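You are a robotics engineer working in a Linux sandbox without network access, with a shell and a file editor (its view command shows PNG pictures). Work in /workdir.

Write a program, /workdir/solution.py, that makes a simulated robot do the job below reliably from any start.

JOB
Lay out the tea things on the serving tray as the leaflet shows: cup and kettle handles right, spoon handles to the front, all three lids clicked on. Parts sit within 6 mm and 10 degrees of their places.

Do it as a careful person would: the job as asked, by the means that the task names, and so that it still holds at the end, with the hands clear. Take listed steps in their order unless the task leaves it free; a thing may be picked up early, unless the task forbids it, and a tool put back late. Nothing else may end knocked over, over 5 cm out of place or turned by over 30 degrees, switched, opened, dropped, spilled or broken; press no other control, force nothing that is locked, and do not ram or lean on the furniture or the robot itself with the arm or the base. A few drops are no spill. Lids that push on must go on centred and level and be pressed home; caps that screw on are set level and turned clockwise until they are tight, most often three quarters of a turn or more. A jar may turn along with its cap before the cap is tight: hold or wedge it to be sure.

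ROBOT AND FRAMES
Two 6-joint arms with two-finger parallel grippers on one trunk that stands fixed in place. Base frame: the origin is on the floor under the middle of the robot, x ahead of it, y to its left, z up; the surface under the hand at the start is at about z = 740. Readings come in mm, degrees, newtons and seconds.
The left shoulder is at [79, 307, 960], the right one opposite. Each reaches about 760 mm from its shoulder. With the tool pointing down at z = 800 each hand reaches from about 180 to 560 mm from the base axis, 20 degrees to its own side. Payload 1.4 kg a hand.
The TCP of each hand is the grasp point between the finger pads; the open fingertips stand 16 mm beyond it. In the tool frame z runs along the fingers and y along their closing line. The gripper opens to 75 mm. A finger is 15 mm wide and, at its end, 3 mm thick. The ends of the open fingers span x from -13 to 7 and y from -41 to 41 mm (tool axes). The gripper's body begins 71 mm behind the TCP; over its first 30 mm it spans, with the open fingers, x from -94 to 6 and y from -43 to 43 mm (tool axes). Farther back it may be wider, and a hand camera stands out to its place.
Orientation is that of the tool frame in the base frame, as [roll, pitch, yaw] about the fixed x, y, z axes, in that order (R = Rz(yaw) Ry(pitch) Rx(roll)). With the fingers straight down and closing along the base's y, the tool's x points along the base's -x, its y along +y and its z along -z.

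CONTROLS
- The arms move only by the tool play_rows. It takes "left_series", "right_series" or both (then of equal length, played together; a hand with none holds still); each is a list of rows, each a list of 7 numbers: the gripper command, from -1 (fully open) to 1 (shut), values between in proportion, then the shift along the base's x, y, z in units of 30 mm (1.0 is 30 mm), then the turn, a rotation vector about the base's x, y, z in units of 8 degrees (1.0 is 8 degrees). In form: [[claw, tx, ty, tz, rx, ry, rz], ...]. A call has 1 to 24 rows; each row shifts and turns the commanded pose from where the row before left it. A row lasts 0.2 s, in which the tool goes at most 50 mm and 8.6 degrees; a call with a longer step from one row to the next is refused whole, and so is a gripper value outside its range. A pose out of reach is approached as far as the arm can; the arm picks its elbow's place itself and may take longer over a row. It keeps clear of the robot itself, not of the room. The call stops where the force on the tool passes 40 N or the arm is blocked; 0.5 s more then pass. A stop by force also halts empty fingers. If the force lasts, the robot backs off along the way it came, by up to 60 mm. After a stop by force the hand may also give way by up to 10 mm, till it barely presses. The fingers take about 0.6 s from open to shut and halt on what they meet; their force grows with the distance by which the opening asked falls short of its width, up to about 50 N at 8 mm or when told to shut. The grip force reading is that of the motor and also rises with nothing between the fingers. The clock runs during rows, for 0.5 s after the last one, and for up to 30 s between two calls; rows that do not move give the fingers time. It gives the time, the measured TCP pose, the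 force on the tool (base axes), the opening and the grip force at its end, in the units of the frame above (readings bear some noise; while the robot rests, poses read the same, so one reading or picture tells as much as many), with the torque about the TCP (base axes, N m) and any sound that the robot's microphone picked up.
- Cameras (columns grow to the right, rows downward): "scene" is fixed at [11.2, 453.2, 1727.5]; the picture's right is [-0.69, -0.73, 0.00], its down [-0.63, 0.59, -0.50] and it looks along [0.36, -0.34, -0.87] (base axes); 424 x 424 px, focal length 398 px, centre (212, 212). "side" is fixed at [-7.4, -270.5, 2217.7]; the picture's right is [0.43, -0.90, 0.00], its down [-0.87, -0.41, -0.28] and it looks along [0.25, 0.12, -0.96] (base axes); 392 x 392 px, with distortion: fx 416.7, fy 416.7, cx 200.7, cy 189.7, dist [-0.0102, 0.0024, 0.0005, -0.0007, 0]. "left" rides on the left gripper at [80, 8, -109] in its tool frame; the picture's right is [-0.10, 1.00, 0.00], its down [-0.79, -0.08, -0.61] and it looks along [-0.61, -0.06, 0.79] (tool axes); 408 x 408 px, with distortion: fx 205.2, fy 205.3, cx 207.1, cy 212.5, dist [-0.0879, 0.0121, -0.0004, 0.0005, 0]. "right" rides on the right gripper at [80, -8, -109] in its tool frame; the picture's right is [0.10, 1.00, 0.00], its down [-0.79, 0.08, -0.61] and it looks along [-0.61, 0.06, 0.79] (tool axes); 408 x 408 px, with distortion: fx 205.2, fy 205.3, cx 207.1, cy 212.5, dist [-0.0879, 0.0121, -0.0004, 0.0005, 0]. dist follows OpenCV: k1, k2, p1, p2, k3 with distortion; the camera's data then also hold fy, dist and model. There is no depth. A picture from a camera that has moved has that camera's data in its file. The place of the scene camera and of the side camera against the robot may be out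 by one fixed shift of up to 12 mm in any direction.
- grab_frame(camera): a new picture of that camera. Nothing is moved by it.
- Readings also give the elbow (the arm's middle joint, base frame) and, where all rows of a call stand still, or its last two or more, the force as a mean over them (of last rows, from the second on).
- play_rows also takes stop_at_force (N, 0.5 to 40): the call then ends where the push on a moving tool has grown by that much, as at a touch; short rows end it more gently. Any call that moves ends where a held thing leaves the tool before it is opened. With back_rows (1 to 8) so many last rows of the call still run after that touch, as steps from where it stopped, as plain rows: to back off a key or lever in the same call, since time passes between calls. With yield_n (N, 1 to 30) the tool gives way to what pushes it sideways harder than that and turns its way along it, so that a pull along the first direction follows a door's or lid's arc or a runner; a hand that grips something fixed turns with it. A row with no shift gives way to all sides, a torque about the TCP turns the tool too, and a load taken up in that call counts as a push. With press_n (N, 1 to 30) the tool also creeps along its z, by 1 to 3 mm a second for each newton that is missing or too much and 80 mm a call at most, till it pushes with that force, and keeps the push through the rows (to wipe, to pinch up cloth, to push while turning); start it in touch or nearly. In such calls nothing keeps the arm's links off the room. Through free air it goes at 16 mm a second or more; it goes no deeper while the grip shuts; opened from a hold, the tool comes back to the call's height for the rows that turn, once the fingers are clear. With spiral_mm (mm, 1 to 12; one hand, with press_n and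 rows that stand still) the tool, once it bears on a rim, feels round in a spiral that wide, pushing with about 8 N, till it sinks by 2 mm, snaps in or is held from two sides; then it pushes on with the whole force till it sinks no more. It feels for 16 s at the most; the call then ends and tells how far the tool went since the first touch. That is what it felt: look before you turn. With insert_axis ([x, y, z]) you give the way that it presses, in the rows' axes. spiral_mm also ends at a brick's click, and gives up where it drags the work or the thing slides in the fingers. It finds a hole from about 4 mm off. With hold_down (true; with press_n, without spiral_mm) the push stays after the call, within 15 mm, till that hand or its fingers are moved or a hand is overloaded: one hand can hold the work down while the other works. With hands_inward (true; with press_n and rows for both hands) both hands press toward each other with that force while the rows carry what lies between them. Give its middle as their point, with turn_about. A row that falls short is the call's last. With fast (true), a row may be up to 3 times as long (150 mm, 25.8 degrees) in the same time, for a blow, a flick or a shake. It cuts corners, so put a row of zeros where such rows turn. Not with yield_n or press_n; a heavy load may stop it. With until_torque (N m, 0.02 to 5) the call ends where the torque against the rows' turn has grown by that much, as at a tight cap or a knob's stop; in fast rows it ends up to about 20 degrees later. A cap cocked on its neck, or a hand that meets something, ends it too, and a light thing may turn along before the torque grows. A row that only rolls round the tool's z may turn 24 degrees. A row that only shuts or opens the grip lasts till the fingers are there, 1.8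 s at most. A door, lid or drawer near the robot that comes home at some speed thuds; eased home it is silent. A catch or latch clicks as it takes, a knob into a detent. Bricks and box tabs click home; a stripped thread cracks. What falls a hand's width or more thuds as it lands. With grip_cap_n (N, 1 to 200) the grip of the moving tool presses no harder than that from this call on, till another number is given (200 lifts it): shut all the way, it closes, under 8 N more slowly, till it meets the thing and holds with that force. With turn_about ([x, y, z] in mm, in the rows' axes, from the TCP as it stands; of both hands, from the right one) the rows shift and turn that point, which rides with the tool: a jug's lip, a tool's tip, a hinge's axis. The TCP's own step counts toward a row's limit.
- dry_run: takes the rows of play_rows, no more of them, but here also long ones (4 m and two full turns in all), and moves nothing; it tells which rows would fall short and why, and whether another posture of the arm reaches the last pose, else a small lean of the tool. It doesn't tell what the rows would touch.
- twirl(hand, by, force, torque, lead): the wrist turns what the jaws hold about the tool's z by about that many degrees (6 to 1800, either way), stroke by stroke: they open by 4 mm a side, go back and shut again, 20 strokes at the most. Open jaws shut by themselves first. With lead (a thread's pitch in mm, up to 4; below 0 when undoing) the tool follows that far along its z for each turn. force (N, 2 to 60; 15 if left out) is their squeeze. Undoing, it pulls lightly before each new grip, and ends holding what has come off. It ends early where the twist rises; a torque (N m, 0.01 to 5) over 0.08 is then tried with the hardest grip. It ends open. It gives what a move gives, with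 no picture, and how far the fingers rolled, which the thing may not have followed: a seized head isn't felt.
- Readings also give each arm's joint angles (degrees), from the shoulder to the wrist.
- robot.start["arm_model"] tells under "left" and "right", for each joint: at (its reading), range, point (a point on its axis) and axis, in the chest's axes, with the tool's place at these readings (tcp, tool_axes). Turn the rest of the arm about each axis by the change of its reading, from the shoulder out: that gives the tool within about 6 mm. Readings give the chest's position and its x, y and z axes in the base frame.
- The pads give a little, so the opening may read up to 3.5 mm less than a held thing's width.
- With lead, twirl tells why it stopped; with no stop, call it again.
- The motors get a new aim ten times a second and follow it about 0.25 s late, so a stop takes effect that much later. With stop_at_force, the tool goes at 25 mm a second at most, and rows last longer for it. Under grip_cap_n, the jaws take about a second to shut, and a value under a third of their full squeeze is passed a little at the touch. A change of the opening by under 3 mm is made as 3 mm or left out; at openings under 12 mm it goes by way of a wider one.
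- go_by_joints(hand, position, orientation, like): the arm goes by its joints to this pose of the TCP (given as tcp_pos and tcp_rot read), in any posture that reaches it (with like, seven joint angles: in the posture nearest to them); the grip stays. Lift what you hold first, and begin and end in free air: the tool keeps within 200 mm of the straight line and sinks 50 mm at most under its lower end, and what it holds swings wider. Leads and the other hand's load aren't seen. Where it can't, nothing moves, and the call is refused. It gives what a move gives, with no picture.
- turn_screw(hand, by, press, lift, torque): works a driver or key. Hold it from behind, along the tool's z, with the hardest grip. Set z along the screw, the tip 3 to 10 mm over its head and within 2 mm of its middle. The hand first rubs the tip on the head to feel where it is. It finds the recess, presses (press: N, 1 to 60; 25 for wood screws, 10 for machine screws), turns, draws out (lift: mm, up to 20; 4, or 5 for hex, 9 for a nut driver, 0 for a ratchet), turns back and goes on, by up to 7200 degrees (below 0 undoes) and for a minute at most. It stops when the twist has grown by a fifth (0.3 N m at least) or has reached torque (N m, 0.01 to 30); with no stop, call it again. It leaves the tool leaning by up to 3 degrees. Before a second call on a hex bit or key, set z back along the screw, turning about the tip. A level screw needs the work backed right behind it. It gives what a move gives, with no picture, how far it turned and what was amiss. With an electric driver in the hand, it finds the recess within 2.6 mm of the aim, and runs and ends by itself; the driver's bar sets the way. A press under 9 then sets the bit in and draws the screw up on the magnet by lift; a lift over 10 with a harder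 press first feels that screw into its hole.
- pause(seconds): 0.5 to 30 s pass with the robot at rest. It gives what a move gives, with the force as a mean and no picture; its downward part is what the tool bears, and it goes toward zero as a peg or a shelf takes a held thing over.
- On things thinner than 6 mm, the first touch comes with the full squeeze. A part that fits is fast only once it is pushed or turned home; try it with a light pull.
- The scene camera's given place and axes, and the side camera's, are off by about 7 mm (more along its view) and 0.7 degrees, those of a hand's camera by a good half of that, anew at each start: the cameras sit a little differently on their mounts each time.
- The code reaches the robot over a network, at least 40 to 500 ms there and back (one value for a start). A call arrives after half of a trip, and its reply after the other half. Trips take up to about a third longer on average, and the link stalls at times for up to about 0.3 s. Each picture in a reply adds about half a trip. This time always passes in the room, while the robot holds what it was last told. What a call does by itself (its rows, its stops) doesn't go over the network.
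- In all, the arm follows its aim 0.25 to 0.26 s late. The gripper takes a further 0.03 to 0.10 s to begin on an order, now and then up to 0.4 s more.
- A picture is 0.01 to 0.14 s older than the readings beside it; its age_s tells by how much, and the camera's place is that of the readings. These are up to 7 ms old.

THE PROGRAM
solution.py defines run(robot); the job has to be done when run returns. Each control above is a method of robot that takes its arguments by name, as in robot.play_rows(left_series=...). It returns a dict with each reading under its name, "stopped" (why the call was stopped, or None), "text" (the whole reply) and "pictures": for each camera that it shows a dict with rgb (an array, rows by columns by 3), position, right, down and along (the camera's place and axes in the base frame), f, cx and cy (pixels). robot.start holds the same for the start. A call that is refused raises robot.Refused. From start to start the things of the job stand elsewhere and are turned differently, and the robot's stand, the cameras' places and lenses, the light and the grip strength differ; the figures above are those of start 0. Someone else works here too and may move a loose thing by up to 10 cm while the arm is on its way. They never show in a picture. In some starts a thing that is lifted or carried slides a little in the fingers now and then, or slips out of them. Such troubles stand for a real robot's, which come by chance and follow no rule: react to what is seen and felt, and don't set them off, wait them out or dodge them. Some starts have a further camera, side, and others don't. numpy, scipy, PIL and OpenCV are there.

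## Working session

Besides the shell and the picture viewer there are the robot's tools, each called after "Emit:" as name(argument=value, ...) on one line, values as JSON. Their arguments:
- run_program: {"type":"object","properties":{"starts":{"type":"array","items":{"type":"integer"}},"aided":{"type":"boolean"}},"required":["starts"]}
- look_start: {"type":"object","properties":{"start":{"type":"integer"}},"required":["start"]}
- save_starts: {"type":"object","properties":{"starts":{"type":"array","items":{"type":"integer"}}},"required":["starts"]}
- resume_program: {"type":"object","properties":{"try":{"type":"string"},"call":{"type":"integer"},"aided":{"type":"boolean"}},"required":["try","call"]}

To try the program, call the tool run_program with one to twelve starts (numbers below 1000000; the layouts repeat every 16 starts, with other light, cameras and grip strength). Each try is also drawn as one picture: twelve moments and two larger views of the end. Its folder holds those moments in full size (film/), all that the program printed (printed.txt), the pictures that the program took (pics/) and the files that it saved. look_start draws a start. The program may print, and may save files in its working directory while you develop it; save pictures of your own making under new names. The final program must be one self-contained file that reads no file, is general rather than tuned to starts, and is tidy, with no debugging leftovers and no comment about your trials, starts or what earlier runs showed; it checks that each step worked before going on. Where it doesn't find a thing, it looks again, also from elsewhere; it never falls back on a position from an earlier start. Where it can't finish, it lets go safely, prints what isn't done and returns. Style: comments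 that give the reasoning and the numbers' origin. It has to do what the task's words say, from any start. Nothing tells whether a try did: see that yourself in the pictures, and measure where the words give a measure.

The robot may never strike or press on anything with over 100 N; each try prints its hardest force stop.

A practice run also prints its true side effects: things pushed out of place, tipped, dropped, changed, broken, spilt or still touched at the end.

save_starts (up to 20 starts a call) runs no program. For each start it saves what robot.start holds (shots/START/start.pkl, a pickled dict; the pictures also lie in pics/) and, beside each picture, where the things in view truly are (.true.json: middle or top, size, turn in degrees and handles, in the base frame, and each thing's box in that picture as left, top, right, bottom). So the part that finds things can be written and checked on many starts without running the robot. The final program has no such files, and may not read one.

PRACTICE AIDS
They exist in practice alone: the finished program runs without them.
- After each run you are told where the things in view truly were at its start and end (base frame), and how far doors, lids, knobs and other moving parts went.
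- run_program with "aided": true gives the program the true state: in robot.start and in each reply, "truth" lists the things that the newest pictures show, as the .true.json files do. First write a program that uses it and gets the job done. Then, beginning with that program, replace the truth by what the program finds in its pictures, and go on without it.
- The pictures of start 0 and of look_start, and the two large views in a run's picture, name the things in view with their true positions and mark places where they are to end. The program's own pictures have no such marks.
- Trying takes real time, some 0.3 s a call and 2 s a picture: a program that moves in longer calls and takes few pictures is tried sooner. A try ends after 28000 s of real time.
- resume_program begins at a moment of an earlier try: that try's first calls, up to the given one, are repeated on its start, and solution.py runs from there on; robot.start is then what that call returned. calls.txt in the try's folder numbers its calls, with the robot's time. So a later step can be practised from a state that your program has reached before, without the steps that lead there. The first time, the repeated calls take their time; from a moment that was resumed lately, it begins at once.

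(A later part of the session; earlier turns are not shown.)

```bash
cd /workdir; cat src/p2_arm.py; cat src/p3_tray.py; cat ex3.py
```

```text
# ----------------------------------------------------------------------------------------------
# Pictures
# ----------------------------------------------------------------------------------------------


class View:
    """A picture, with the pose of the camera that took it (x right, y down, z along)."""

    def __init__(self, picture, pose, gap=None):
        self.rgb = np.asarray(picture["rgb"], np.float32)
        self.pose, self.gap = pose, gap
        self.focal = np.array([picture["f"], picture.get("fy", picture["f"])])
        self.centre = np.array([picture["cx"], picture["cy"]]) - 0.5   # as pixel indices
        self.dist = np.asarray(picture.get("dist", np.zeros(5)), float)

    @property
    def eye(self):
        return self.pose[:3, 3]

    def project(self, points):
        """Pixel columns and rows of points; those behind the camera land far off the picture."""
        p = (points - self.eye) @ self.pose[:3, :3]
        depth = np.maximum(p[..., 2], 1.0)
        x, y = np.clip(p[..., 0] / depth, -3, 3), np.clip(p[..., 1] / depth, -3, 3)
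        k1, k2, p1, p2, k3 = self.dist
        r2 = x * x + y * y
        gain = 1 + r2 * (k1 + r2 * (k2 + r2 * k3))
        return np.stack([x * gain + 2 * p1 * x * y + p2 * (r2 + 2 * x * x),
                         y * gain + p1 * (r2 + 2 * y * y) + 2 * p2 * x * y],
                        -1) * self.focal + self.centre


def sample(image, uv, outside=0.0):
    """The image's values at the pixel places uv (any shape), interpolated."""
    flat = np.asarray(uv, np.float32).reshape(-1, 2)
    count = len(flat)
    padded = np.zeros((-(-max(count, 1) // 1024) * 1024, 2), np.float32)
    padded[:count] = flat
    got = cv2.remap(image, padded.reshape(-1, 1024, 2), None, cv2.INTER_LINEAR,
                    borderValue=(outside,) * 4)
    return got.reshape((-1,) + image.shape[2:])[:count].reshape(uv.shape[:-1] + image.shape[2:])


def robust_fit(residual, x, scale, spread, rounds=4):
    """Gauss-Newton under a Cauchy loss, x held near zero by the given spreads.

    Gives the solution and its information matrix."""
    x = np.array(x, float)
    prior = np.diag(1 / np.square(spread))
    for _ in range(rounds):
        r = residual(x)
        J = np.stack([(residual(x + 0.01 * e) - r) / 0.01 for e in np.eye(len(x))], 1)
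        w = 1 / (scale ** 2 + r ** 2)
        info = (J.T * w) @ J + prior
        x -= np.linalg.solve(info, (J.T * w) @ r + prior @ x)
    return x, info


# ----------------------------------------------------------------------------------------------
# The arms: true poses from the readings, and moves that allow for the soft, sticky joints
# ----------------------------------------------------------------------------------------------

# How far each joint trails its command before it slides (degrees), and its stiffness (N mm per
# degree): both from stepping the joints and from pressing on the table.
STICK = np.array([0.28, 1.05, 0.75, 0.52, 0.6, 0.52])
STIFF = np.radians([80e3, 80e3, 80e3, 20e3, 10e3, 10e3])
# What the readings miss, from pictures of the tray in many postures: a link yields under its own
# weight (degrees per N m), and stays behind its motor by a share of the trail.
SAG = np.array([0.0, 0.06, 0.0, 0.55, 0.3, 0.0])
LASH = np.array([0.55, 0.04, 0.01, 0.03, 0.15, 0.11])
# The rest differs at each start and is calibrated: six joint offsets, the camera's shift and turn
# on its mount, and the shift and tilt of the arm's foot. These are the spreads they show.
ERROR_SPREAD = np.array([0.8, 0.3, 0.3, 1.8, 1.8, 1.9, 2.5, 2, 2, 0.3, 0.4, 0.8, 6, 4, 2, 0.4, 0.9])
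OPEN = 75.0


def mount_of(hand):
    """The hand camera in the tool frame, as the task gives it."""
    s = 1 if hand == "left" else -1
    along, right = unit(np.array([-0.6092, -0.0597 * s, 0.7908])), np.array([-0.0975 * s, 0.9952, 0])
    down = unit(np.cross(along, right))
    T = shift(80.0, 7.9 * s, -109.7)
    T[:3, :3] = np.c_[np.cross(down, along), down, along]
    return T


def weight_torques(F):
    """Rough torque of the links' weight (kg: 1.2, 0.85, 0.45, 0.35, 0.6) at each joint, N m."""
    at = [f[..., :3, 3] for f in F]
    hand = at[6] - 35 * F[6][..., :3, 0] - 90 * F[6][..., :3, 2]
    loads = ((0, at[0]), (1.2, (at[1] + at[2]) / 2), (0.85, (at[2] + at[3]) / 2),
             (0.45, (at[3] + at[4]) / 2), (0.35, at[4]), (0.6, hand))
    axes = (F[0][..., :3, 2], F[1][..., :3, 1], F[2][..., :3, 1], F[3][..., :3, 1],
            -F[4][..., :3, 0], -F[5][..., :3, 2])
    torques = []
    for j, axis in enumerate(axes):
        lever = sum(mass * (middle - at[j]) for mass, middle in loads[j:]) * 9.81e-3
        torques.append(axis[..., 1] * lever[..., 0] - axis[..., 0] * lever[..., 1])
    return np.stack(torques, -1)


class Blocked(Exception):
    """A move ended early."""


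class Arm:
    def __init__(self, robot, hand):
        self.robot, self.hand = robot, hand
        self.errors = np.zeros(len(ERROR_SPREAD))
        self.claw = -1.0
        self.load = 0.0                  # weight in the hand, N
        self.way = np.zeros(6)           # the direction in which each joint last moved
        self.q = None
        self.sounds = []
        self.read(robot.start)
        self.aim = self.q.copy()         # the commanded joint angles
        self.aim_known = False

    def read(self, reply):
        h = self.hand
        q = (np.delete(reply[h + "_joint angles"], 2) - STRAIGHT) * SENSE[h]
        if self.q is not None:
            self.way = np.where(abs(q - self.q) > 0.15, np.sign(q - self.q), self.way)
        self.q = q
        self.reading = shift(*reply[h + "_tcp_pos"])
        self.reading[:3, :3] = Rotation.from_euler("xyz", reply[h + "_tcp_rot"], True).as_matrix()
        self.gap = reply[h + "_finger_gap"]
        self.force = np.array(reply.get(h + "_mean force", reply[h + "_contact_force"]))
        self.reply = reply

    # -- where the hand truly is

    def true(self, q, trail=0.0, errors=None):
        """The TCP's true pose at the read joint angles q."""
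        e = self.errors if errors is None else errors
        q = q + e[:6] + SAG * weight_torques(links(self.hand, q)) - LASH * trail
        foot = BASE[self.hand]
        return shift(*foot) @ nudge([*e[12:17], 0]) @ shift(*-foot) @ forward(self.hand, q)

    def solve(self, T):
        """The readings at which the TCP truly is at T."""
        e, foot = self.errors, BASE[self.hand]
        q = inverse(self.hand, shift(*foot) @ inv(nudge([*e[12:17], 0])) @ shift(*-foot) @ T)
        return q - e[:6] - SAG * weight_torques(links(self.hand, q))

    def mount(self, errors=None):
        e = self.errors if errors is None else errors
        T = mount_of(self.hand)
        T[:3, 3] += e[6:9]
        T[:3, :3] = nudge([0, 0, 0, *e[9:12]])[:3, :3] @ T[:3, :3]
        return T

    def state(self, reading=None):
        """What true_from needs to know of this moment."""
        trail = np.clip(self.aim - self.q, -1.3 * STICK, 1.3 * STICK)
        return self.q, trail, self.reading if reading is None else reading

    def true_from(self, state, errors=None):
        # The joint readings are rounded, so they only supply the correction to the read pose.
        q, trail, reading = state
        return self.true(q, trail, errors) @ inv(forward(self.hand, q)) @ reading

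    @property
    def pose(self):
        return self.true_from(self.state())

    def look(self):
        picture = self.robot.grab_frame(camera=self.hand)["pictures"][self.hand]
        told = shift(*picture["position"])
        told[:3, :3] = Rotation.from_matrix(
            np.c_[picture["right"], picture["down"], picture["along"]]).as_matrix()
        state = self.state(told @ inv(mount_of(self.hand)))
        view = View(picture, self.true_from(state) @ self.mount(), self.gap)
        view.state, view.tcp, view.hand = state, self.true_from(state), self.hand
        return view

    # -- moving

    def sync(self):
        """Make the commanded pose known again: go_by_joints sets it outright. Only in free air."""
        if not self.aim_known:
            aim = np.clip(self.q + self.give(self.q), Q_MIN + 1, Q_MAX - 1)
            T = forward(self.hand, aim)
            try:
                self.read(self.robot.go_by_joints(
                    hand=self.hand, position=T[:3, 3].tolist(),
                    orientation=Rotation.from_matrix(T[:3, :3]).as_euler("xyz", True).tolist()))
                self.aim, self.aim_known = aim, True
            except self.robot.Refused:
                pass

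    def give(self, q, push=(0.0, 0.0, 0.0)):
        """How far the command has to lead the joints to bear the load and to push (N) as well."""
        return jacobian(self.hand, q)[:3].T @ np.add(push, (0, 0, self.load)) * np.degrees(1) / STIFF

    def play(self, aims, rest=0, claws=None, **options):
        """Lead the command through the joint angles aims, one row each, then rest some rows."""
        aims = [np.clip(a, Q_MIN + 0.3, Q_MAX - 0.3) for a in aims]
        aims += [aims[-1] if aims else self.aim] * rest
        claws = [self.claw] * len(aims) if claws is None else claws
        for first in range(0, len(aims), 24):
            poses = forward(self.hand, np.array([self.aim] + aims[first:first + 24]))
            rows = [[claw, *(between(a, b) / (30, 30, 30, 8, 8, 8)).tolist()]
                    for claw, a, b in zip(claws[first:], poses, poses[1:])]
            reply = self.robot.play_rows(**{self.hand + "_series": rows}, **options)
            self.read(reply)
            self.aim, self.claw = aims[first:first + 24][-1], rows[-1][0]
            if reply["stopped"]:
                self.aim, self.aim_known = self.q + self.way * STICK + self.give(self.q), False
                raise Blocked(reply["stopped"])

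    def follow(self, path, speed=45.0, rest=0, claw=None):
        """Move through the joint angles of path, at speed mm a row, easing in and out."""
        corners = [self.q] + list(path)
        fine = np.vstack([np.linspace(a, b, 9)[1:] for a, b in zip(corners, corners[1:])])
        fine = np.vstack([self.q, fine])
        poses = forward(self.hand, fine)
        steps = np.array([between(a, b) for a, b in zip(poses, poses[1:])])
        # A degree of turn is timed like 5 mm, and one of the shoulder or elbow like 5 mm too.
        length = np.r_[0, np.cumsum(np.maximum.reduce(
            [norm(steps[:, :3]), 5 * norm(steps[:, 3:]), 5 * abs(np.diff(fine, axis=0)).max(1),
             np.full(len(steps), 1e-6)]))]
        count = int(np.ceil(length[-1] / speed)) + 1
        pace = np.minimum(1, np.minimum(np.arange(count) + 1, count - np.arange(count)) / 2)
        marks = np.cumsum(pace) / pace.sum() * length[-1]
        points = np.stack([np.interp(marks, length, fine[:, j]) for j in range(6)], 1)
        aims, way, last = [], self.way, self.q
        for q in points:
            moved = abs(q - last) > 0.2
            way, last = np.where(moved, np.sign(q - last), way), np.where(moved, q, last)
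            aims.append(q + way * STICK + self.give(q))
        self.claw = self.claw if claw is None else claw
        self.play(aims, rest, fast=True)

    def settle(self, T, within=0.8, tries=4):
        """Creep onto the true pose T, joint by joint. Gives the miss that is left, in mm."""
        for attempt in range(tries + 1):
            off = between(self.pose, T)
            # Height matters less than place: a contact takes it up. A degree counts like 1 mm.
            miss = max(norm(off[:3] * (1, 1, 0.6)), norm(off[3:]))
            if miss < within or attempt == tries:
                return miss
            J = jacobian(self.hand, self.q)
            step = np.linalg.solve(J.T @ J + 0.05 * np.eye(6), J.T @ off)
            step[abs(step) * norm(J.T) < 0.35 * within] = 0
            # A joint that has to turn back must first be led across its slack.
            back = step * self.way < 0
            self.way = np.where(step != 0, np.sign(step), self.way)
            self.play([self.aim + step + np.sign(step) * STICK * np.where(back, 1.6, 0.08)], rest=1)


# ----------------------------------------------------------------------------------------------
# The tray. Its frame has x to the right and y to the back, as in the leaflet's plan, and z = 0 on
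# the table. The raised gold outlines, measured in close-ups, serve as a calibration target.
# ----------------------------------------------------------------------------------------------

TABLE = 740.0
TRAY_FLOOR, RIB_MIDDLE = 6.0, 9.0
RINGS = {"stand": (-158.3, 86.2, 46.4), "kettle": (130.9, 71.2, 64.8),
         "left saucer": (-147.5, -77.0, 37.5), "right saucer": (18.4, -77.0, 37.5),
         "coaster": (162.0, -98.7, 38.3)}                                 # x, y, radius
FRAMES = {"tea": (-64.8, 86.3, 30.2, 44.3), "sugar": (13.2, 86.3, 30.2, 44.3),
          "left spoon": (-64.8, -77.4, 15.7, 64.3), "right spoon": (100.4, -77.4, 15.7, 64.3),
          "sweet": (162.2, -26.5, 25.4, 13.3)}                            # x, y, half sizes


def rib_distance(xy):
    """Signed distance to the nearest outline's middle line, positive outside."""
    rings, frames = np.array(list(RINGS.values())), np.array(list(FRAMES.values()))
    xy = xy[..., None, :2]
    d = np.concatenate([norm(xy - rings[:, :2]) - rings[:, 2],
                        (abs(xy - frames[:, :2]) - frames[:, 2:]).max(-1)], -1)
    return np.take_along_axis(d, abs(d).argmin(-1)[..., None], -1)[..., 0]


def grid(half_x, half_y, step, z=0.0):
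    x, y = np.meshgrid(np.arange(-half_x, half_x + 1e-6, step),
                       np.arange(-half_y, half_y + 1e-6, step))
    return np.stack([x, y, np.full_like(x, z)], -1)


def gold_points(view, tray, margin):
    """Points on thin gold lines, as they would lie in the plane of the outlines (tray frame)."""
    step = 1.25
    plane = grid(220 + margin, 155 + margin, step, RIB_MIDDLE)
    world = apply(tray, plane.reshape(-1, 3)).reshape(plane.shape)
    rgb = sample(cv2.GaussianBlur(view.rgb, (0, 0), 0.6), view.project(world), np.nan)
    seen = cv2.erode(np.isfinite(rgb[..., 0]).astype(np.uint8), np.ones((7, 7))) > 0
    seen &= unit(view.eye - world)[..., 2] > 0.4
    rgb = np.nan_to_num(rgb)
    light = cv2.GaussianBlur(np.log(rgb[..., 0] + rgb[..., 1] + 20), (0, 0), 0.8)
    thin = light - cv2.morphologyEx(light, cv2.MORPH_OPEN, np.ones((11, 11), np.uint8))
    yellow = ((rgb[..., 0] + rgb[..., 1]) / 2 - rgb[..., 2]) / (rgb.mean(-1) + 10)
    gold = cv2.GaussianBlur(thin * np.clip(4 * cv2.blur(yellow, (3, 3)), 0, 1), (0, 0), 1.3)
    # A ridge's crest is where the slope across it vanishes.
    gy, gx = np.gradient(gold)
    (gxy, gxx), gyy = np.gradient(gx), np.gradient(gy, axis=0)
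    bend = (gxx + gyy) / 2 - np.hypot((gxx - gyy) / 2, gxy)
    angle = np.arctan2(2 * gxy, gxx - gyy) / 2 + np.pi / 2
    across = np.stack([np.cos(angle), np.sin(angle)], -1)
    offset = across * (-(gx * across[..., 0] + gy * across[..., 1])
                       / np.minimum(bend, -1e-9))[..., None]
    crest = seen & (gold > 0.07) & (bend < -0.005) & (abs(offset).max(-1) < 0.55)
    points = plane[crest]
    points[:, :2] += step * offset[crest]
    return points[::2]


def match_outlines(points, reach, swing):
    """The shift and turn of the tray, out of a coarse search, that puts its outlines on points."""
    step, best = 4.0, (-1.0, None)
    pattern = np.exp(-(rib_distance(grid(220, 156, step)) / 6) ** 2).astype(np.float32)
    pattern -= pattern.mean()
    half = np.array([220, 156]) + step * round(reach / step)
    for yaw in np.arange(-swing, swing + 1, 3.0):
        x, y = apply(turn(2, -yaw), points)[:, :2].T
        counts = np.histogram2d(y, x, [np.arange(-h - step / 2, h + step, step)
                                       for h in half[::-1]])[0]
        _, score, _, at = cv2.minMaxLoc(cv2.matchTemplate(
            np.minimum(counts, 2).astype(np.float32), pattern, cv2.TM_CCORR))
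        if score > best[0]:
            best = score, turn(2, yaw) @ shift(*(step * np.array(at) - half + (220, 156)))
    return best[1]


def camera_from_tray(view, tray, reach=40, swing=6):
    """The camera's pose in the tray's frame as the outlines show it, with its covariance.

    None where too little of them is found."""
    points = gold_points(view, tray, reach)
    if len(points) < 100:
        return None
    found = tray @ match_outlines(points, reach, swing)
    camera = inv(found) @ view.pose
    rays = apply(inv(view.pose) @ tray, points) @ camera[:3, :3].T

    def misses(x):
        eye, ray = camera[:3, 3] + x[:3], rays @ nudge(x)[:3, :3].T
        hit = ray * ((RIB_MIDDLE - eye[2]) / ray[:, 2:])
        return rib_distance(eye + hit) * view.focal[0] / norm(hit)

    x = np.zeros(6)
    for scale in (5.0, 2.5, 1.2, 0.5):
        x, info = robust_fit(misses, x, scale, (15, 15, 15, 4, 4, 4), 5)
    good = abs(misses(x)) < 1.0
    if good.sum() < 100 or good.mean() < 0.5:
        return None
    camera[:3, :3] = nudge(x)[:3, :3] @ camera[:3, :3]
    camera[:3, 3] += x[:3]
    # Neighbouring points share their errors, and the joints have some play of their own.
    return camera, 6 * np.linalg.inv(info) + np.diag(np.square([0.3, 0.3, 0.3, 0.05, 0.05, 0.05]))


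def calibrate(sightings, tray):
    """Fit the arms' errors and the tray's pose to sightings: (arm, state, camera, covariance)."""
    arms = list(dict.fromkeys(s[0] for s in sightings))
    size = len(ERROR_SPREAD)
    batches = [[np.array(column) for column in zip(*(s[1] for s in sightings if s[0] is arm))]
               for arm in arms]
    ordered = [s for arm in arms for s in sightings if s[0] is arm]
    seen = np.array([s[2] for s in ordered])
    weights = np.array([np.linalg.cholesky(np.linalg.inv(s[3])).T for s in ordered])

    def misses(x):
        model = inv(tray @ stood(x[0], x[1], 0, x[2])) @ np.concatenate([
            arm.true_from(batch, e) @ arm.mount(e)
            for arm, batch, e in zip(arms, batches, x[3:].reshape(-1, size))])
        turns = Rotation.from_matrix(seen[:, :3, :3] @ model[:, :3, :3].transpose(0, 2, 1))
        off = np.c_[seen[:, :3, 3] - model[:, :3, 3], turns.as_rotvec(degrees=True)]
        return np.einsum("nij,nj->ni", weights, off).ravel()

    x = np.concatenate([np.zeros(3)] + [arm.errors for arm in arms])
    spread = np.concatenate([(200, 200, 30)] + [ERROR_SPREAD] * len(arms))
    for scale in (30.0, 2.0):
        x, _ = robust_fit(lambda x: misses(x) * 2, x, scale, spread, 3)
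    for arm, e in zip(arms, x[3:].reshape(-1, size)):
        arm.errors = e
    return tray @ stood(x[0], x[1], 0, x[2]), np.median(abs(misses(x)))

import pickle, time
def run(robot):
    log=[];t0=time.process_time()
    arms={h:Arm(robot,h) for h in HANDS}
    def at(h,p,R): T=R.copy();T[:3,3]=p;return arms[h].solve(T)
    def park(h): arms[h].follow([at(h,[290,450 if h=='left' else -450,1020],tool(30 if h=='left' else -30,15))],speed=80)
    def snap(a,tag,**k):
        v=a.look();log.append(dict(tag=tag,h=a.hand,rgb=v.rgb.astype(np.uint8),pose=v.pose,state=v.state,gap=v.gap,other=arms['left' if a.hand=='right' else 'right'].state(),pic=dict(f=v.focal[0],fy=v.focal[1],cx=v.centre[0]+.5,cy=v.centre[1]+.5,dist=v.dist),**k));return v
    for h in HANDS: arms[h].sync()
    park('left')
    tray=stood(330,50,TABLE,-90);S=[]
    rng=np.random.default_rng(int(robot.start['left_tcp_pos'][0]*10))
    def safe(h,T,q,zmin):
        c=apply(T,[[80,0,-109],[0,0,16],[-94,0,-71],[-44,0,-166]])
        return leeway(q)>4 and c[:,0].min()>215 and c[:,2].min()>zmin and not np.any((c[:,1]>-300)&(c[:,0]>545+(c[:,2]-740)*.53))and c[:,1].max()<570
    def pick(h,target,zmin,d,tilt,head=180):
        for k in range(4000):
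            R=tool(rng.uniform(-head,head),rng.uniform(*tilt),rng.uniform(-180,180))
            if k>2000: d=(d[0],d[1]+.2);R=tool(rng.uniform(-40,40),rng.uniform(0,50),rng.uniform(-90,90))
            T=R.copy();T[:3,3]=target-R[:3,:3]@(np.array([80,0,-109])+unit(np.array([-.33,0,.94])+rng.normal(size=3)*.08)*rng.uniform(*d))
            q=arms[h].solve(T)
            if safe(h,T,q,zmin) and (T[:3,:3]@[-.33,0,.94])[2]<-.45: return q
    def goto(a,q):
        mid=[]
        for x in (a.q,q):
            T=a.true(x);x=x.copy()
            while a.true(x)[2,3]<930: x[1]-=2;x[2]-=1.;x[3]=min(x[3]+3,-8)
            mid.append(x)
        a.follow(mid+[q] if abs(q-a.q)[:2].max()>8 or a.hand=='left' else [q],speed=85,rest=3)
    for h in HANDS:
        a=arms[h]
        for k in range(14):
            q=pick(h,apply(tray,[rng.uniform(-60,60),rng.uniform(-40,40),0]),900,(300,380) if k==0 else (260,360),(0,15) if k<2 else (0,50))
            if q is None: continue
            a.follow([q],speed=85,rest=3);v=snap(a,'cal')
            first=not any(s[0] is a for s in S)
            got=camera_from_tray(v,tray,160 if not S else 60 if first else 30,24 if not S else 9)
            if got is None: print('no tray',h,k);continue
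            if not S: tray=v.pose@inv(got[0]);tray=stood(tray[0,3],tray[1,3],TABLE,yaw_of(tray))
            log[-1]['got']=got;S.append((a,v.state,*got));tray,res=calibrate(S,tray)
        print(h,np.round(tray[:2,3],1),round(yaw_of(tray),1),round(res,2),round(time.process_time()-t0,1))
        park(h)
    R,L=arms['right'],arms['left']
    R.follow([at('right',[380,-110,930],tool())],speed=80)
    misses=[]
    for k in range(10):
        T=shift(380+rng.uniform(-30,30),-110+rng.uniform(-30,30),rng.uniform(880,940))@tool(rng.uniform(-10,60));R.follow([R.solve(T)],rest=1)
        misses.append([R.settle(T,.6,0)]+[R.settle(T,.6,1) for _ in range(4)])
    print(np.round(np.median(misses,0),1),np.round(np.max(misses,0),1))
    if robot.start['truth'][0]['centre'][0]==318:
      L.follow([at('left',[380,90,960],tool(-60,45))],speed=60,rest=3)
      for head,c in ((0,-1),(45,-1),(90,-1),(90,1),(135,-1),(-45,-1),(-75,-1),(-75,1)):
        R.follow([at('right',[380,-110,930],tool(head))],speed=80,rest=4,claw=c);snap(L,'hand',ogap=R.gap)
      R.play([],rest=4,claws=[-1]*4);park('left')
    things=[t for t in robot.start['truth'] if 'tray' not in t['name']]
    tx,ty=tray[:2,3]
    T={'right':[(tx+235,ty+y,745) for y in (-100,-20,60)]+[(tx+180,-450,745),(tx+180,-530,745)],'left':[(tx+235,ty+y,745) for y in (100,170,240)]}
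    for t in things:
        if 'spoon' not in t['name']: T['left' if t['centre'][1]>300 else 'right'].append(t['centre'])
    for h in HANDS:
        for target in sorted(T[h],key=lambda t:np.arctan2(t[1]-BASE[h][1],t[0])):
            qs=[pick(h,np.array(target),900 if target[1]>300 else 830,(150,200),(0,50)) for k in range(4 if target[1]<300 else 7)]
            for q in sorted([q for q in qs if q is not None],key=lambda q:q[5]):
                try: goto(arms[h],q)
                except Blocked as e: print('blocked',e);arms[h].sync();continue
                snap(arms[h],'tour')
        goto(arms[h],at(h,[290,450 if h=='left' else -450,1020],tool(30 if h=='left' else -30,15)))
    pickle.dump(dict(log=log,errors={h:arms[h].errors for h in HANDS},tray=tray,truth=robot.start['truth'],end=robot.grab_frame(camera='scene')['truth']),open('log.pkl','wb'))
```

Emit:
run_program(starts=[16,5,7,12], aided=true)

```text
start 16: the program crashed; ended at 266 s after 178 calls; force stops 0; side effects: none; picture: runs/006_start16/film.png
truly, at the start (base frame, mm): serving tray middle [318.0, 43.0, 749.0], turned -92.0 degrees; small guest kettle middle [434.0, 428.0, 810.0], turned -85.0 degrees; small fluted glass middle [259.0, 469.0, 790.0], turned -85.0 degrees; banded napkin pack middle [284.0, 360.0, 777.0], turned 5.0 degrees; rimmed cork coaster middle [397.0, -573.0, 746.0], turned -120.0 degrees; round napkin stand middle [696.0, -489.0, 768.0], turned -65.0 degrees; blue-rimmed saucer middle [222.0, -326.0, 748.0], turned -87.0 degrees; blue-banded cup middle [371.0, -247.0, 771.0], turned -170.0 degrees; black-handled spoon middle [530.0, 4.0, 745.0], turned 16.0 degrees; blue-rimmed saucer middle [237.0, -500.0, 748.0], turned -70.0 degrees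; blue-banded cup middle [355.0, -354.0, 771.0], turned -172.0 degrees; black-handled spoon middle [587.0, -22.0, 745.0], turned -3.0 degrees; pink tea tub middle [516.0, -266.0, 760.0], turned -93.0 degrees; tea bag pack middle [719.0, -348.0, 757.0], turned 26.0 degrees; pink sugar tub middle [463.0, -342.0, 760.0], turned -100.0 degrees; sugar sachet pack middle [551.0, -172.0, 757.0], turned 165.0 degrees
truly, at the end (base frame, mm): serving tray middle [318.0, 43.0, 749.0], turned -92.0 degrees; small guest kettle middle [434.0, 428.0, 810.0], turned -85.0 degrees; small fluted glass middle [259.0, 469.0, 790.0], turned -85.0 degrees; banded napkin pack middle [284.0, 360.0, 777.0], turned 5.0 degrees; rimmed cork coaster middle [397.0, -573.0, 746.0], turned -120.0 degrees; round napkin stand middle [696.0, -489.0, 768.0], turned -65.0 degrees; blue-rimmed saucer middle [222.0, -326.0, 748.0], turned -87.0 degrees; blue-banded cup middle [371.0, -247.0, 771.0], turned -170.0 degrees; black-handled spoon middle [530.0, 4.0, 745.0], turned 16.0 degrees; blue-rimmed saucer middle [237.0, -500.0, 748.0], turned -70.0 degrees; blue-banded cup middle [355.0, -354.0, 771.0], turned -172.0 degrees; black-handled spoon middle [587.0, -22.0, 745.0], turned -3.0 degrees; pink tea tub middle [516.0, -266.0, 760.0], turned -93.0 degrees; tea bag pack middle [719.0, -348.0, 757.0], turned 26.0 degrees; pink sugar tub middle [463.0, -342.0, 760.0], turned -100.0 degrees; sugar sachet pack middle [551.0, -172.0, 757.0], turned 165.0 degrees
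right [325.4  41.5] -91.8 0.55 2.5
left [320.6  43.6] -91.2 0.47 6.6
[2.6 1.5 1.5 1.6 1.6] [4.3 2.5 2.9 2.7 2.8]
Traceback (most recent call last):
  File "solution.py", line 595, in run
    try: goto(arms[h],q)
         ~~~~^^^^^^^^^^^
  File "solution.py", line 560, in goto
    a.follow(mid+[q] if abs(q-a.q)[:2].max()>8 or a.hand=='left' else [q],speed=85,rest=3)
    ~~~~~~~~^^^^^^^^^^^^^^^^^^^^^^^^^^^^^^^^^^^^^^^^^^^^^^^^^^^^^^^^^^^^^^^^^^^^^^^^^^^^^^
  File "solution.py", line 385, in follow
    self.play(aims, rest, fast=True)
    ~~~~~~~~~^^^^^^^^^^^^^^^^^^^^^^^
  File "solution.py", line 357, in play
    reply = self.robot.play_rows(**{self.hand + "_series": rows}, **options)
Refused: row 1 steps farther than a row can; nothing moved

start 5: the program ran to its end; ended at 456 s after 314 calls; force stops 0; side effects: none; picture: runs/006_start5/film.png
truly, at the start (base frame, mm): serving tray middle [318.0, 32.0, 749.0], turned -91.0 degrees; small guest kettle middle [521.0, 465.0, 810.0], turned -96.0 degrees; small fluted glass middle [358.0, 540.0, 790.0], turned -96.0 degrees; banded napkin pack middle [361.0, 429.0, 777.0], turned -6.0 degrees; rimmed cork coaster middle [379.0, -521.0, 746.0], turned 129.0 degrees; round napkin stand middle [641.0, -540.0, 768.0], turned -137.0 degrees; blue-rimmed saucer middle [219.0, -276.0, 748.0], turned -93.0 degrees; blue-banded cup middle [359.0, -260.0, 771.0], turned -131.0 degrees; black-handled spoon middle [528.0, -81.0, 745.0], turned 2.0 degrees; blue-rimmed saucer middle [233.0, -534.0, 748.0], turned 11.0 degrees; blue-banded cup middle [313.0, -400.0, 771.0], turned -171.0 degrees; black-handled spoon middle [590.0, -70.0, 745.0], turned -3.0 degrees; pink tea tub middle [532.0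, -252.0, 760.0], turned -96.0 degrees; tea bag pack middle [630.0, -228.0, 757.0], turned 74.0 degrees; pink sugar tub middle [536.0, -337.0, 760.0], turned -77.0 degrees; sugar sachet pack middle [677.0, -314.0, 757.0], turned 156.0 degrees
truly, at the end (base frame, mm): serving tray middle [318.0, 32.0, 749.0], turned -91.0 degrees; small guest kettle middle [521.0, 465.0, 810.0], turned -96.0 degrees; small fluted glass middle [358.0, 540.0, 790.0], turned -96.0 degrees; banded napkin pack middle [361.0, 429.0, 777.0], turned -6.0 degrees; rimmed cork coaster middle [379.0, -521.0, 746.0], turned 129.0 degrees; round napkin stand middle [641.0, -540.0, 768.0], turned -137.0 degrees; blue-rimmed saucer middle [219.0, -276.0, 748.0], turned -93.0 degrees; blue-banded cup middle [359.0, -260.0, 771.0], turned -131.0 degrees; black-handled spoon middle [528.0, -81.0, 745.0], turned 2.0 degrees; blue-rimmed saucer middle [233.0, -534.0, 748.0], turned 11.0 degrees; blue-banded cup middle [313.0, -400.0, 771.0], turned -171.0 degrees; black-handled spoon middle [590.0, -70.0, 745.0], turned -3.0 degrees; pink tea tub middle [532.0, -252.0, 760.0], turned -96.0 degrees; tea bag pack middle [630.0, -228.0, 757.0], turned 74.0 degrees; pink sugar tub middle [536.0, -337.0, 760.0], turned -77.0 degrees; sugar sachet pack middle [677.0, -314.0, 757.0], turned 156.0 degrees
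right [322.3  31.7] -90.7 0.41 2.5
left [327.1  32.2] -91.0 0.47 6.5
[2.5 1.2 1.1 0.7 0.7] [3.6 2.6 1.6 1.3 2.2]

start 7: the program ran to its end; ended at 425 s after 293 calls; force stops 0; side effects: none; picture: runs/006_start7/film.png
truly, at the start (base frame, mm): serving tray middle [359.0, 32.0, 749.0], turned -91.0 degrees; small guest kettle middle [465.0, 423.0, 810.0], turned -93.0 degrees; small fluted glass middle [298.0, 489.0, 790.0], turned -93.0 degrees; banded napkin pack middle [307.0, 378.0, 777.0], turned -3.0 degrees; rimmed cork coaster middle [407.0, -479.0, 746.0], turned -89.0 degrees; round napkin stand middle [746.0, -439.0, 768.0], turned 134.0 degrees; blue-rimmed saucer middle [266.0, -296.0, 748.0], turned -79.0 degrees; blue-banded cup middle [401.0, -243.0, 771.0], turned 179.0 degrees; black-handled spoon middle [564.0, -33.0, 745.0], turned -22.0 degrees; blue-rimmed saucer middle [287.0, -493.0, 748.0], turned 88.0 degrees; blue-banded cup middle [405.0, -369.0, 771.0], turned 174.0 degrees; black-handled spoon middle [639.0, -25.0, 745.0], turned 4.0 degrees; pink tea tub middle [532.0, -277.0, 760.0], turned -95.0 degrees; tea bag pack middle [693.0, -184.0, 757.0], turned -91.0 degrees; pink sugar tub middle [810.0, -211.0, 760.0], turned -76.0 degrees; sugar sachet pack middle [581.0, -157.0, 757.0], turned -13.0 degrees
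truly, at the end (base frame, mm): serving tray middle [359.0, 32.0, 749.0], turned -91.0 degrees; small guest kettle middle [465.0, 423.0, 810.0], turned -93.0 degrees; small fluted glass middle [298.0, 489.0, 790.0], turned -93.0 degrees; banded napkin pack middle [307.0, 378.0, 777.0], turned -3.0 degrees; rimmed cork coaster middle [407.0, -479.0, 746.0], turned -89.0 degrees; round napkin stand middle [746.0, -439.0, 768.0], turned 134.0 degrees; blue-rimmed saucer middle [266.0, -296.0, 748.0], turned -79.0 degrees; blue-banded cup middle [401.0, -243.0, 771.0], turned 179.0 degrees; black-handled spoon middle [564.0, -33.0, 745.0], turned -22.0 degrees; blue-rimmed saucer middle [287.0, -493.0, 748.0], turned 88.0 degrees; blue-banded cup middle [405.0, -369.0, 771.0], turned 174.0 degrees; black-handled spoon middle [639.0, -25.0, 745.0], turned 4.0 degrees; pink tea tub middle [532.0, -277.0, 760.0], turned -95.0 degrees; tea bag pack middle [693.0, -184.0, 757.0], turned -91.0 degrees; pink sugar tub middle [810.0, -211.0, 760.0], turned -76.0 degrees; sugar sachet pack middle [581.0, -157.0, 757.0], turned -13.0 degrees
right [359.8  33.8] -90.4 0.49 2.5
left [363.8  30.8] -90.8 0.54 6.7
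[1.8 1.3 1.  1.2 1.2] [3.3 2.8 2.5 3.3 2.7]

start 12: the program ran to its end; ended at 500 s after 296 calls; force stops 0; side effects: none; picture: runs/006_start12/film.png
truly, at the start (base frame, mm): serving tray middle [368.0, 134.0, 749.0], turned -84.0 degrees; small guest kettle middle [506.0, 540.0, 810.0], turned -91.0 degrees; small fluted glass middle [337.0, 599.0, 790.0], turned -91.0 degrees; banded napkin pack middle [350.0, 489.0, 777.0], turned -1.0 degrees; rimmed cork coaster middle [413.0, -428.0, 746.0], turned -101.0 degrees; round napkin stand middle [715.0, -449.0, 768.0], turned -112.0 degrees; blue-rimmed saucer middle [252.0, -233.0, 748.0], turned -95.0 degrees; blue-banded cup middle [414.0, -212.0, 771.0], turned -157.0 degrees; black-handled spoon middle [586.0, 108.0, 745.0], turned -7.0 degrees; blue-rimmed saucer middle [271.0, -477.0, 748.0], turned 98.0 degrees; blue-banded cup middle [419.0, -321.0, 771.0], turned 32.0 degrees; black-handled spoon middle [584.0, -41.0, 745.0], turned -12.0 degrees; pink tea tub middle [553.0, -204.0, 760.0], turned -76.0 degrees; tea bag pack middle [784.0, -217.0, 757.0], turned -45.0 degrees; pink sugar tub middle [572.0, -296.0, 760.0], turned -86.0 degrees; sugar sachet pack middle [673.0, -224.0, 757.0], turned 62.0 degrees
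truly, at the end (base frame, mm): serving tray middle [368.0, 134.0, 749.0], turned -84.0 degrees; small guest kettle middle [506.0, 540.0, 810.0], turned -91.0 degrees; small fluted glass middle [337.0, 599.0, 790.0], turned -91.0 degrees; banded napkin pack middle [350.0, 489.0, 777.0], turned -1.0 degrees; rimmed cork coaster middle [413.0, -428.0, 746.0], turned -101.0 degrees; round napkin stand middle [715.0, -449.0, 768.0], turned -112.0 degrees; blue-rimmed saucer middle [252.0, -233.0, 748.0], turned -95.0 degrees; blue-banded cup middle [414.0, -212.0, 771.0], turned -157.0 degrees; black-handled spoon middle [586.0, 108.0, 745.0], turned -7.0 degrees; blue-rimmed saucer middle [271.0, -477.0, 748.0], turned 98.0 degrees; blue-banded cup middle [419.0, -321.0, 771.0], turned 32.0 degrees; black-handled spoon middle [584.0, -41.0, 745.0], turned -12.0 degrees; pink tea tub middle [553.0, -204.0, 760.0], turned -76.0 degrees; tea bag pack middle [784.0, -217.0, 757.0], turned -45.0 degrees; pink sugar tub middle [572.0, -296.0, 760.0], turned -86.0 degrees; sugar sachet pack middle [673.0, -224.0, 757.0], turned 62.0 degrees
right [363.3 133. ] -84.6 0.56 2.5
left [370. 130.] -85.1 0.61 6.6
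[2.4 1.3 0.7 1.1 1.6] [4.3 1.9 1.7 4.4 2.6]
```

```bash
cd /workdir; ls /tmp/ps_* | tail -3; cat $(ls -t /tmp/ps_* | sed -n 4p) | head -12; ps aux | head -30; ls -la runs/006_start5 runs/006_start16; cat up.py geo.py
```

```text
/tmp/ps_29.txt
/tmp/ps_30.txt
/tmp/ps_31.txt
USER       PID %CPU %MEM    VSZ   RSS TTY      STAT START   TIME COMMAND
USER       PID %CPU %MEM    VSZ   RSS TTY      STAT START   TIME COMMAND
root         1  0.3  0.3  65940 13496 ?        S<Ll 03:54   0:08 /process_api --firecracker-init --addr 0.0.0.0:2024 --max-ws-buffer-size 32768 --block-local-connections --log-vsock-port 5002 --control-vsock-port 5001 --listen-vsock-port 2024 --tcp-readiness-only --auth-required
root         2  0.0  0.0      0     0 ?        S    03:54   0:00 [kthreadd]
root         3  0.0  0.0      0     0 ?        S    03:54   0:00 [pool_workqueue_release]
root         4  0.0  0.0      0     0 ?        I<   03:54   0:00 [kworker/R-rcu_gp]
root         5  0.0  0.0      0     0 ?        I<   03:54   0:00 [kworker/R-sync_wq]
root         6  0.0  0.0      0     0 ?        I<   03:54   0:00 [kworker/R-kvfree_rcu_reclaim]
root         7  0.0  0.0      0     0 ?        I<   03:54   0:00 [kworker/R-slub_flushwq]
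root         8  0.0  0.0      0     0 ?        I<   03:54   0:00 [kworker/R-netns]
root        10  0.0  0.0      0     0 ?        I<   03:54   0:00 [kworker/0:0H-kblockd]
root        13  0.0  0.0      0     0 ?        I<   03:54   0:00 [kworker/R-mm_percpu_wq]
root        14  0.0  0.0      0     0 ?        S    03:54   0:00 [ksoftirqd/0]
root        15  0.0  0.0      0     0 ?        I    03:54   0:00 [rcu_preempt]
root        16  0.0  0.0      0     0 ?        S    03:54   0:00 [rcu_exp_par_gp_kthread_worker/0]
root        17  0.0  0.0      0     0 ?        S    03:54   0:00 [rcu_exp_gp_kthread_worker]
root        18  0.0  0.0      0     0 ?        S    03:54   0:00 [migration/0]
root        19  0.0  0.0      0     0 ?        I<   03:54   0:00 [kworker/R-vmap_drain]
root        20  0.0  0.0      0     0 ?        I<   03:54   0:00 [kworker/R-vmap_drain_helpers]
root        21  0.0  0.0      0     0 ?        S    03:54   0:00 [cpuhp/0]
root        22  0.0  0.0      0     0 ?        S    03:54   0:00 [cpuhp/1]
root        23  0.0  0.0      0     0 ?        S    03:54   0:00 [migration/1]
root        24  0.0  0.0      0     0 ?        S    03:54   0:00 [ksoftirqd/1]
root        26  0.0  0.0      0     0 ?        I<   03:54   0:00 [kworker/1:0H-kblockd]
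root        27  0.0  0.0      0     0 ?        S    03:54   0:00 [kdevtmpfs]
root        28  0.0  0.0      0     0 ?        I<   03:54   0:00 [kworker/R-inet_frag_wq]
root        29  0.0  0.0      0     0 ?        I    03:54   0:00 [rcu_tasks_kthread]
root        30  0.0  0.0      0     0 ?        I    03:54   0:00 [rcu_tasks_rude_kthread]
root        31  0.0  0.0      0     0 ?        I<   03:54   0:00 [kworker/R-cgroup_pidlist_destroy]
root        32  0.0  0.0      0     0 ?        S    03:54   0:00 [kauditd]
root        33  0.0  0.0      0     0 ?        S<   03:54   0:00 [pr/ttyS0]
runs/006_start16:
total 1184
drwxr-xr-x  4 agent agent    4096 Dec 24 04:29 .
drwxr-xr-x 13 agent agent    4096 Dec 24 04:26 ..
-rw-r--r--  1 agent agent    3783 Jan  1  1970 calls.txt
drwxr-xr-x  2 agent agent    4096 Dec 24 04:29 film
-rw-r--r--  1 agent agent 1154210 Jan  1  1970 film.png
drwxr-xr-x  2 agent agent    4096 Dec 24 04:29 pics
-rw-r--r--  1 agent agent    1161 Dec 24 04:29 printed.txt
-rw-r--r--  1 agent agent   28710 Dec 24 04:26 solution.py

runs/006_start5:
total 64244
drwxr-xr-x  4 agent agent     4096 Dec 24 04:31 .
drwxr-xr-x 13 agent agent     4096 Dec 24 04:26 ..
-rw-r--r--  1 agent agent     6862 Jan  1  1970 calls.txt
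drwxr-xr-x  2 agent agent     4096 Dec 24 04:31 film
-rw-r--r--  1 agent agent  1165530 Jan  1  1970 film.png
-rw-r--r--  1 agent agent 64547959 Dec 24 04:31 log.pkl
drwxr-xr-x  2 agent agent    12288 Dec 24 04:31 pics
-rw-r--r--  1 agent agent      113 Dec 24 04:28 printed.txt
-rw-r--r--  1 agent agent    28710 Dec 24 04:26 solution.py
import sys, cv2
def up(src,dst,s=3,box=None):
    im=cv2.imread(src)
    if box: im=im[box[1]:box[3],box[0]:box[2]]
    cv2.imwrite(dst,cv2.resize(im,None,fx=s,fy=s,interpolation=cv2.INTER_CUBIC))
if __name__=='__main__':
    a=sys.argv
    up(a[1],a[2],float(a[3]) if len(a)>3 else 3,[int(x) for x in a[4:8]] if len(a)>4 else None)
import numpy as np, cv2, pickle
def project(p,P):
    P=np.asarray(P,float); d=P-np.asarray(p['position'])
    x=d@np.asarray(p['right']); y=d@np.asarray(p['down']); z=d@np.asarray(p['along'])
    x=x/z;y=y/z
    if p.get('dist') is not None:
        k1,k2,p1,p2,k3=p['dist']; r2=x*x+y*y; g=1+k1*r2+k2*r2*r2+k3*r2**3
        x,y=x*g+2*p1*x*y+p2*(r2+2*x*x),y*g+p1*(r2+2*y*y)+2*p2*x*y
    return np.stack([p['f']*x+p['cx'],p.get('fy',p['f'])*y+p['cy']],-1)
def ortho(p,z=745,x0=100,x1=900,y0=-700,y1=750,res=1.0):
    xs=np.arange(x1,x0,-res); ys=np.arange(y1,y0,-res)
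    X,Y=np.meshgrid(xs,ys,indexing='ij')
    uv=project(p,np.stack([X,Y,np.full_like(X,z)],-1)).astype(np.float32)
    return cv2.remap(p['rgb'],uv[...,0]-.5,uv[...,1]-.5,cv2.INTER_CUBIC)
def rays(p,uv):
    uv=np.asarray(uv,float).reshape(-1,1,2)
    K=np.array([[p['f'],0,p['cx']],[0,p.get('fy',p['f']),p['cy']],[0,0,1]])
    n=cv2.undistortPointsIter(uv,K,np.asarray(p.get('dist',np.zeros(5)),float),None,None,(3,30,1e-9)).reshape(-1,2)
    d=n[:,:1]*p['right']+n[:,1:]*p['down']+np.asarray(p['along'])
    return d/np.linalg.norm(d,axis=1,keepdims=True)
def tri(obs):
    A=np.zeros((3,3));b=np.zeros(3)
    for p,uv in obs:
        d=rays(p,uv)[0]; M=np.eye(3)-np.outer(d,d); A+=M;b+=M@p['position']
    return np.linalg.solve(A,b)
def onz(p,uv,z):
    d=rays(p,uv); return p['position']+d*((z-p['position'][2])/d[:,2:])
```

```bash
cd /workdir; ps aux | grep -E "sleep|while" | grep -v grep | head; for p in /tmp/bash_jobs.*/*/; do if [ ! -f $p/rc ]; then echo $p $(cat $p/pid); fi; done; free -m
cat > lib.py <<'E'
import pickle,sys,numpy as np,cv2
def load(run):
    return pickle.load(open(f'/workdir/runs/{run}/log.pkl','rb'))
def sheet(ims,path,cols=4,s=1.0,labels=None):
    ims=[cv2.resize(np.ascontiguousarray(np.clip(i,0,255).astype(np.uint8)[...,::-1]),None,fx=s,fy=s,interpolation=cv2.INTER_CUBIC if s>1 else cv2.INTER_AREA) for i in ims]
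    h=max(i.shape[0] for i in ims);w=max(i.shape[1] for i in ims)
    rows=-(-len(ims)//cols);out=np.zeros((rows*h,cols*w,3),np.uint8)
    for k,i in enumerate(ims):
        if labels is not None: cv2.putText(i,str(labels[k]),(3,14),0,.5,(0,0,255),1)
        out[k//cols*h:k//cols*h+i.shape[0],k%cols*w:k%cols*w+i.shape[1]]=i
    cv2.imwrite(path,out)
E
OMP_NUM_THREADS=1 python3 -c "
from lib import *
d=load('006_start5');L=d['log']
print([(i,l['tag'][0]+l['h'][0]) for i,l in enumerate(L)])
H=[l for l in L if l['tag']=='hand']
sheet([l['rgb'] for l in H],'v/a.png',4,1.0)
print(d['errors'])
"
```

```text
agent     1764  0.0  0.0   7696  3348 ?        S    04:31   0:00 sleep 60
/tmp/bash_jobs.1000/ab9f2cab91e4/ 1805
               total        used        free      shared  buff/cache   available
Mem:            3984         282        3542          13         382        3702
Swap:              0           0           0
[(0, 'cr'), (1, 'cr'), (2, 'cr'), (3, 'cr'), (4, 'cr'), (5, 'cr'), (6, 'cr'), (7, 'cr'), (8, 'cr'), (9, 'cr'), (10, 'cr'), (11, 'cr'), (12, 'cr'), (13, 'cr'), (14, 'cl'), (15, 'cl'), (16, 'cl'), (17, 'cl'), (18, 'cl'), (19, 'cl'), (20, 'cl'), (21, 'cl'), (22, 'cl'), (23, 'cl'), (24, 'cl'), (25, 'cl'), (26, 'cl'), (27, 'cl'), (28, 'hl'), (29, 'hl'), (30, 'hl'), (31, 'hl'), (32, 'hl'), (33, 'hl'), (34, 'hl'), (35, 'hl'), (36, 'tr'), (37, 'tr'), (38, 'tr'), (39, 'tr'), (40, 'tr'), (41, 'tr'), (42, 'tr'), (43, 'tr'), (44, 'tr'), (45, 'tr'), (46, 'tr'), (47, 'tr'), (48, 'tr'), (49, 'tr'), (50, 'tr'), (51, 'tr'), (52, 'tr'), (53, 'tr'), (54, 'tr'), (55, 'tr'), (56, 'tr'), (57, 'tr'), (58, 'tr'), (59, 'tr'), (60, 'tr'), (61, 'tr'), (62, 'tr'), (63, 'tr'), (64, 'tr'), (65, 'tr'), (66, 'tr'), (67, 'tr'), (68, 'tr'), (69, 'tr'), (70, 'tr'), (71, 'tr'), (72, 'tr'), (73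, 'tr'), (74, 'tr'), (75, 'tr'), (76, 'tr'), (77, 'tr'), (78, 'tr'), (79, 'tr'), (80, 'tr'), (81, 'tr'), (82, 'tr'), (83, 'tr'), (84, 'tr'), (85, 'tr'), (86, 'tr'), (87, 'tr'), (88, 'tr'), (89, 'tr'), (90, 'tr'), (91, 'tr'), (92, 'tr'), (93, 'tr'), (94, 'tr'), (95, 'tr'), (96, 'tl'), (97, 'tl'), (98, 'tl'), (99, 'tl'), (100, 'tl'), (101, 'tl'), (102, 'tl'), (103, 'tl'), (104, 'tl'), (105, 'tl'), (106, 'tl'), (107, 'tl'), (108, 'tl'), (109, 'tl'), (110, 'tl'), (111, 'tl'), (112, 'tl'), (113, 'tl'), (114, 'tl'), (115, 'tl'), (116, 'tl'), (117, 'tl'), (118, 'tl'), (119, 'tl'), (120, 'tl'), (121, 'tl'), (122, 'tl'), (123, 'tl'), (124, 'tl'), (125, 'tl'), (126, 'tl'), (127, 'tl'), (128, 'tl')]
{'right': array([-0.21884762, -0.22573417, -0.10224032, -0.91854339, -0.93963555,
       -1.08311889, -4.44227461,  0.2308926 ,  0.87359966,  0.02622048,
       -0.47804964, -0.20931594,  3.37679445,  1.49039799, -3.32762996,
       -0.1455081 , -0.34952555]), 'left': array([-0.4150742 ,  0.1427085 ,  0.17409059, -2.85106893, -2.72514136,
       -2.8613979 ,  0.24682077,  0.5274544 , -0.58861804, -0.10009854,
       -0.19161173, -0.66960365, -3.37669153, -1.49041917, -3.43776389,
        0.09338829, -0.92538697])}
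```

View /workdir/v/a.png

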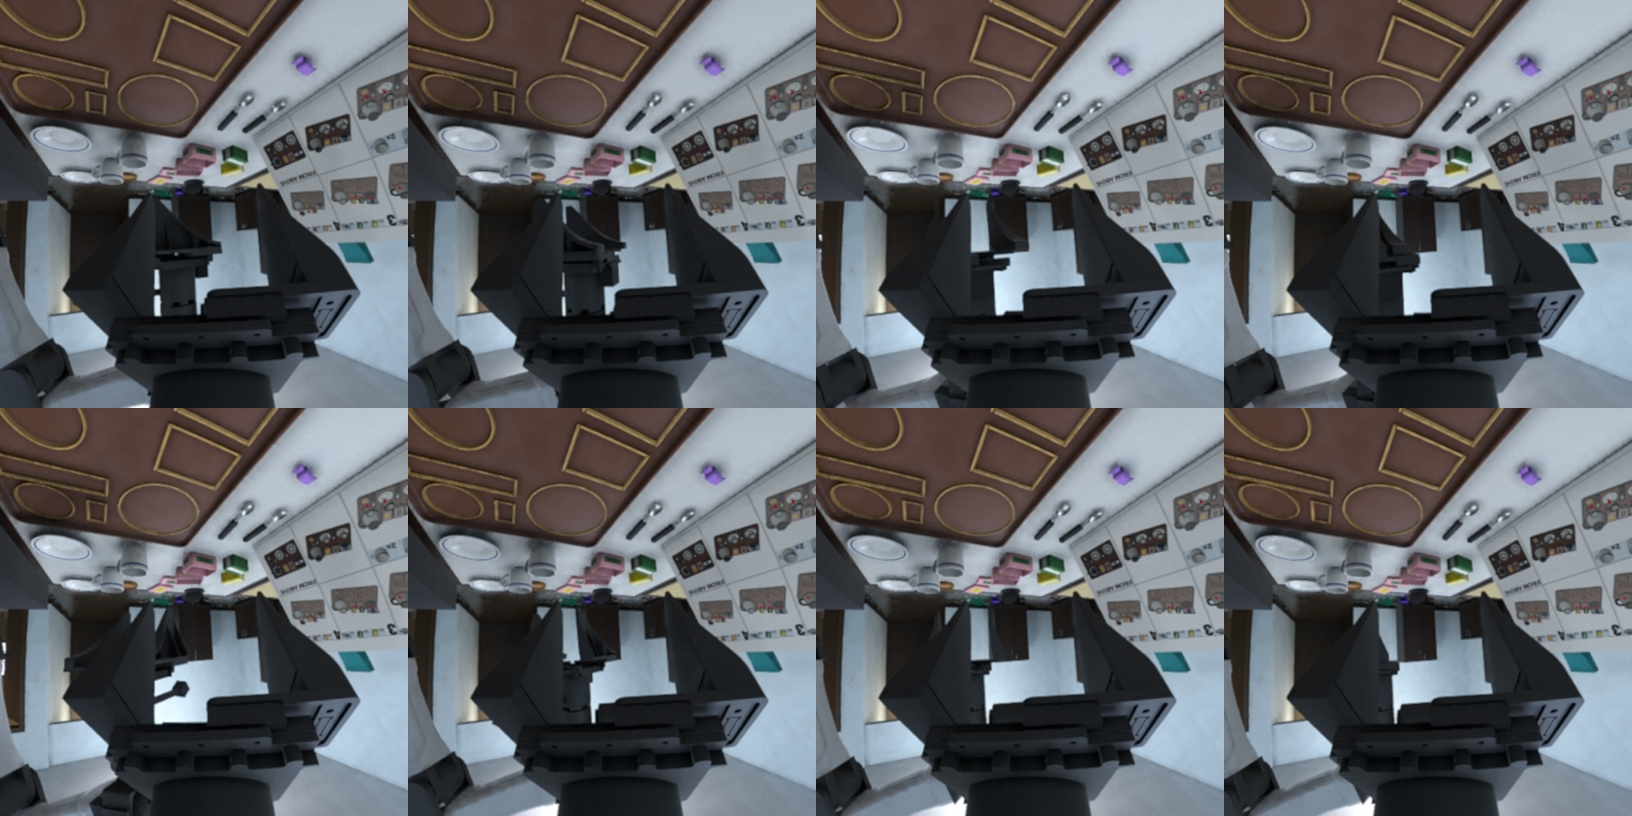

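```bash
cd /workdir; for p in $(ps -eo pid,ppid,cmd | grep "sleep 60" | grep -v grep | awk '{print $2}'); do kill $p; done
OMP_NUM_THREADS=1 python3 -c "
from lib import *
d=load('006_start5');L=d['log']
sheet([L[i]['rgb'][:260] for i in range(36,66)],'v/a.png',5,1.0,list(range(36,66)))
sheet([L[i]['rgb'][:260] for i in range(66,96)],'v/b.png',5,1.0,list(range(66,96)))
sheet([L[i]['rgb'][:260] for i in range(96,129)],'v/c.png',5,1.0,list(range(96,129)))
"
```

```text
(no output)
```

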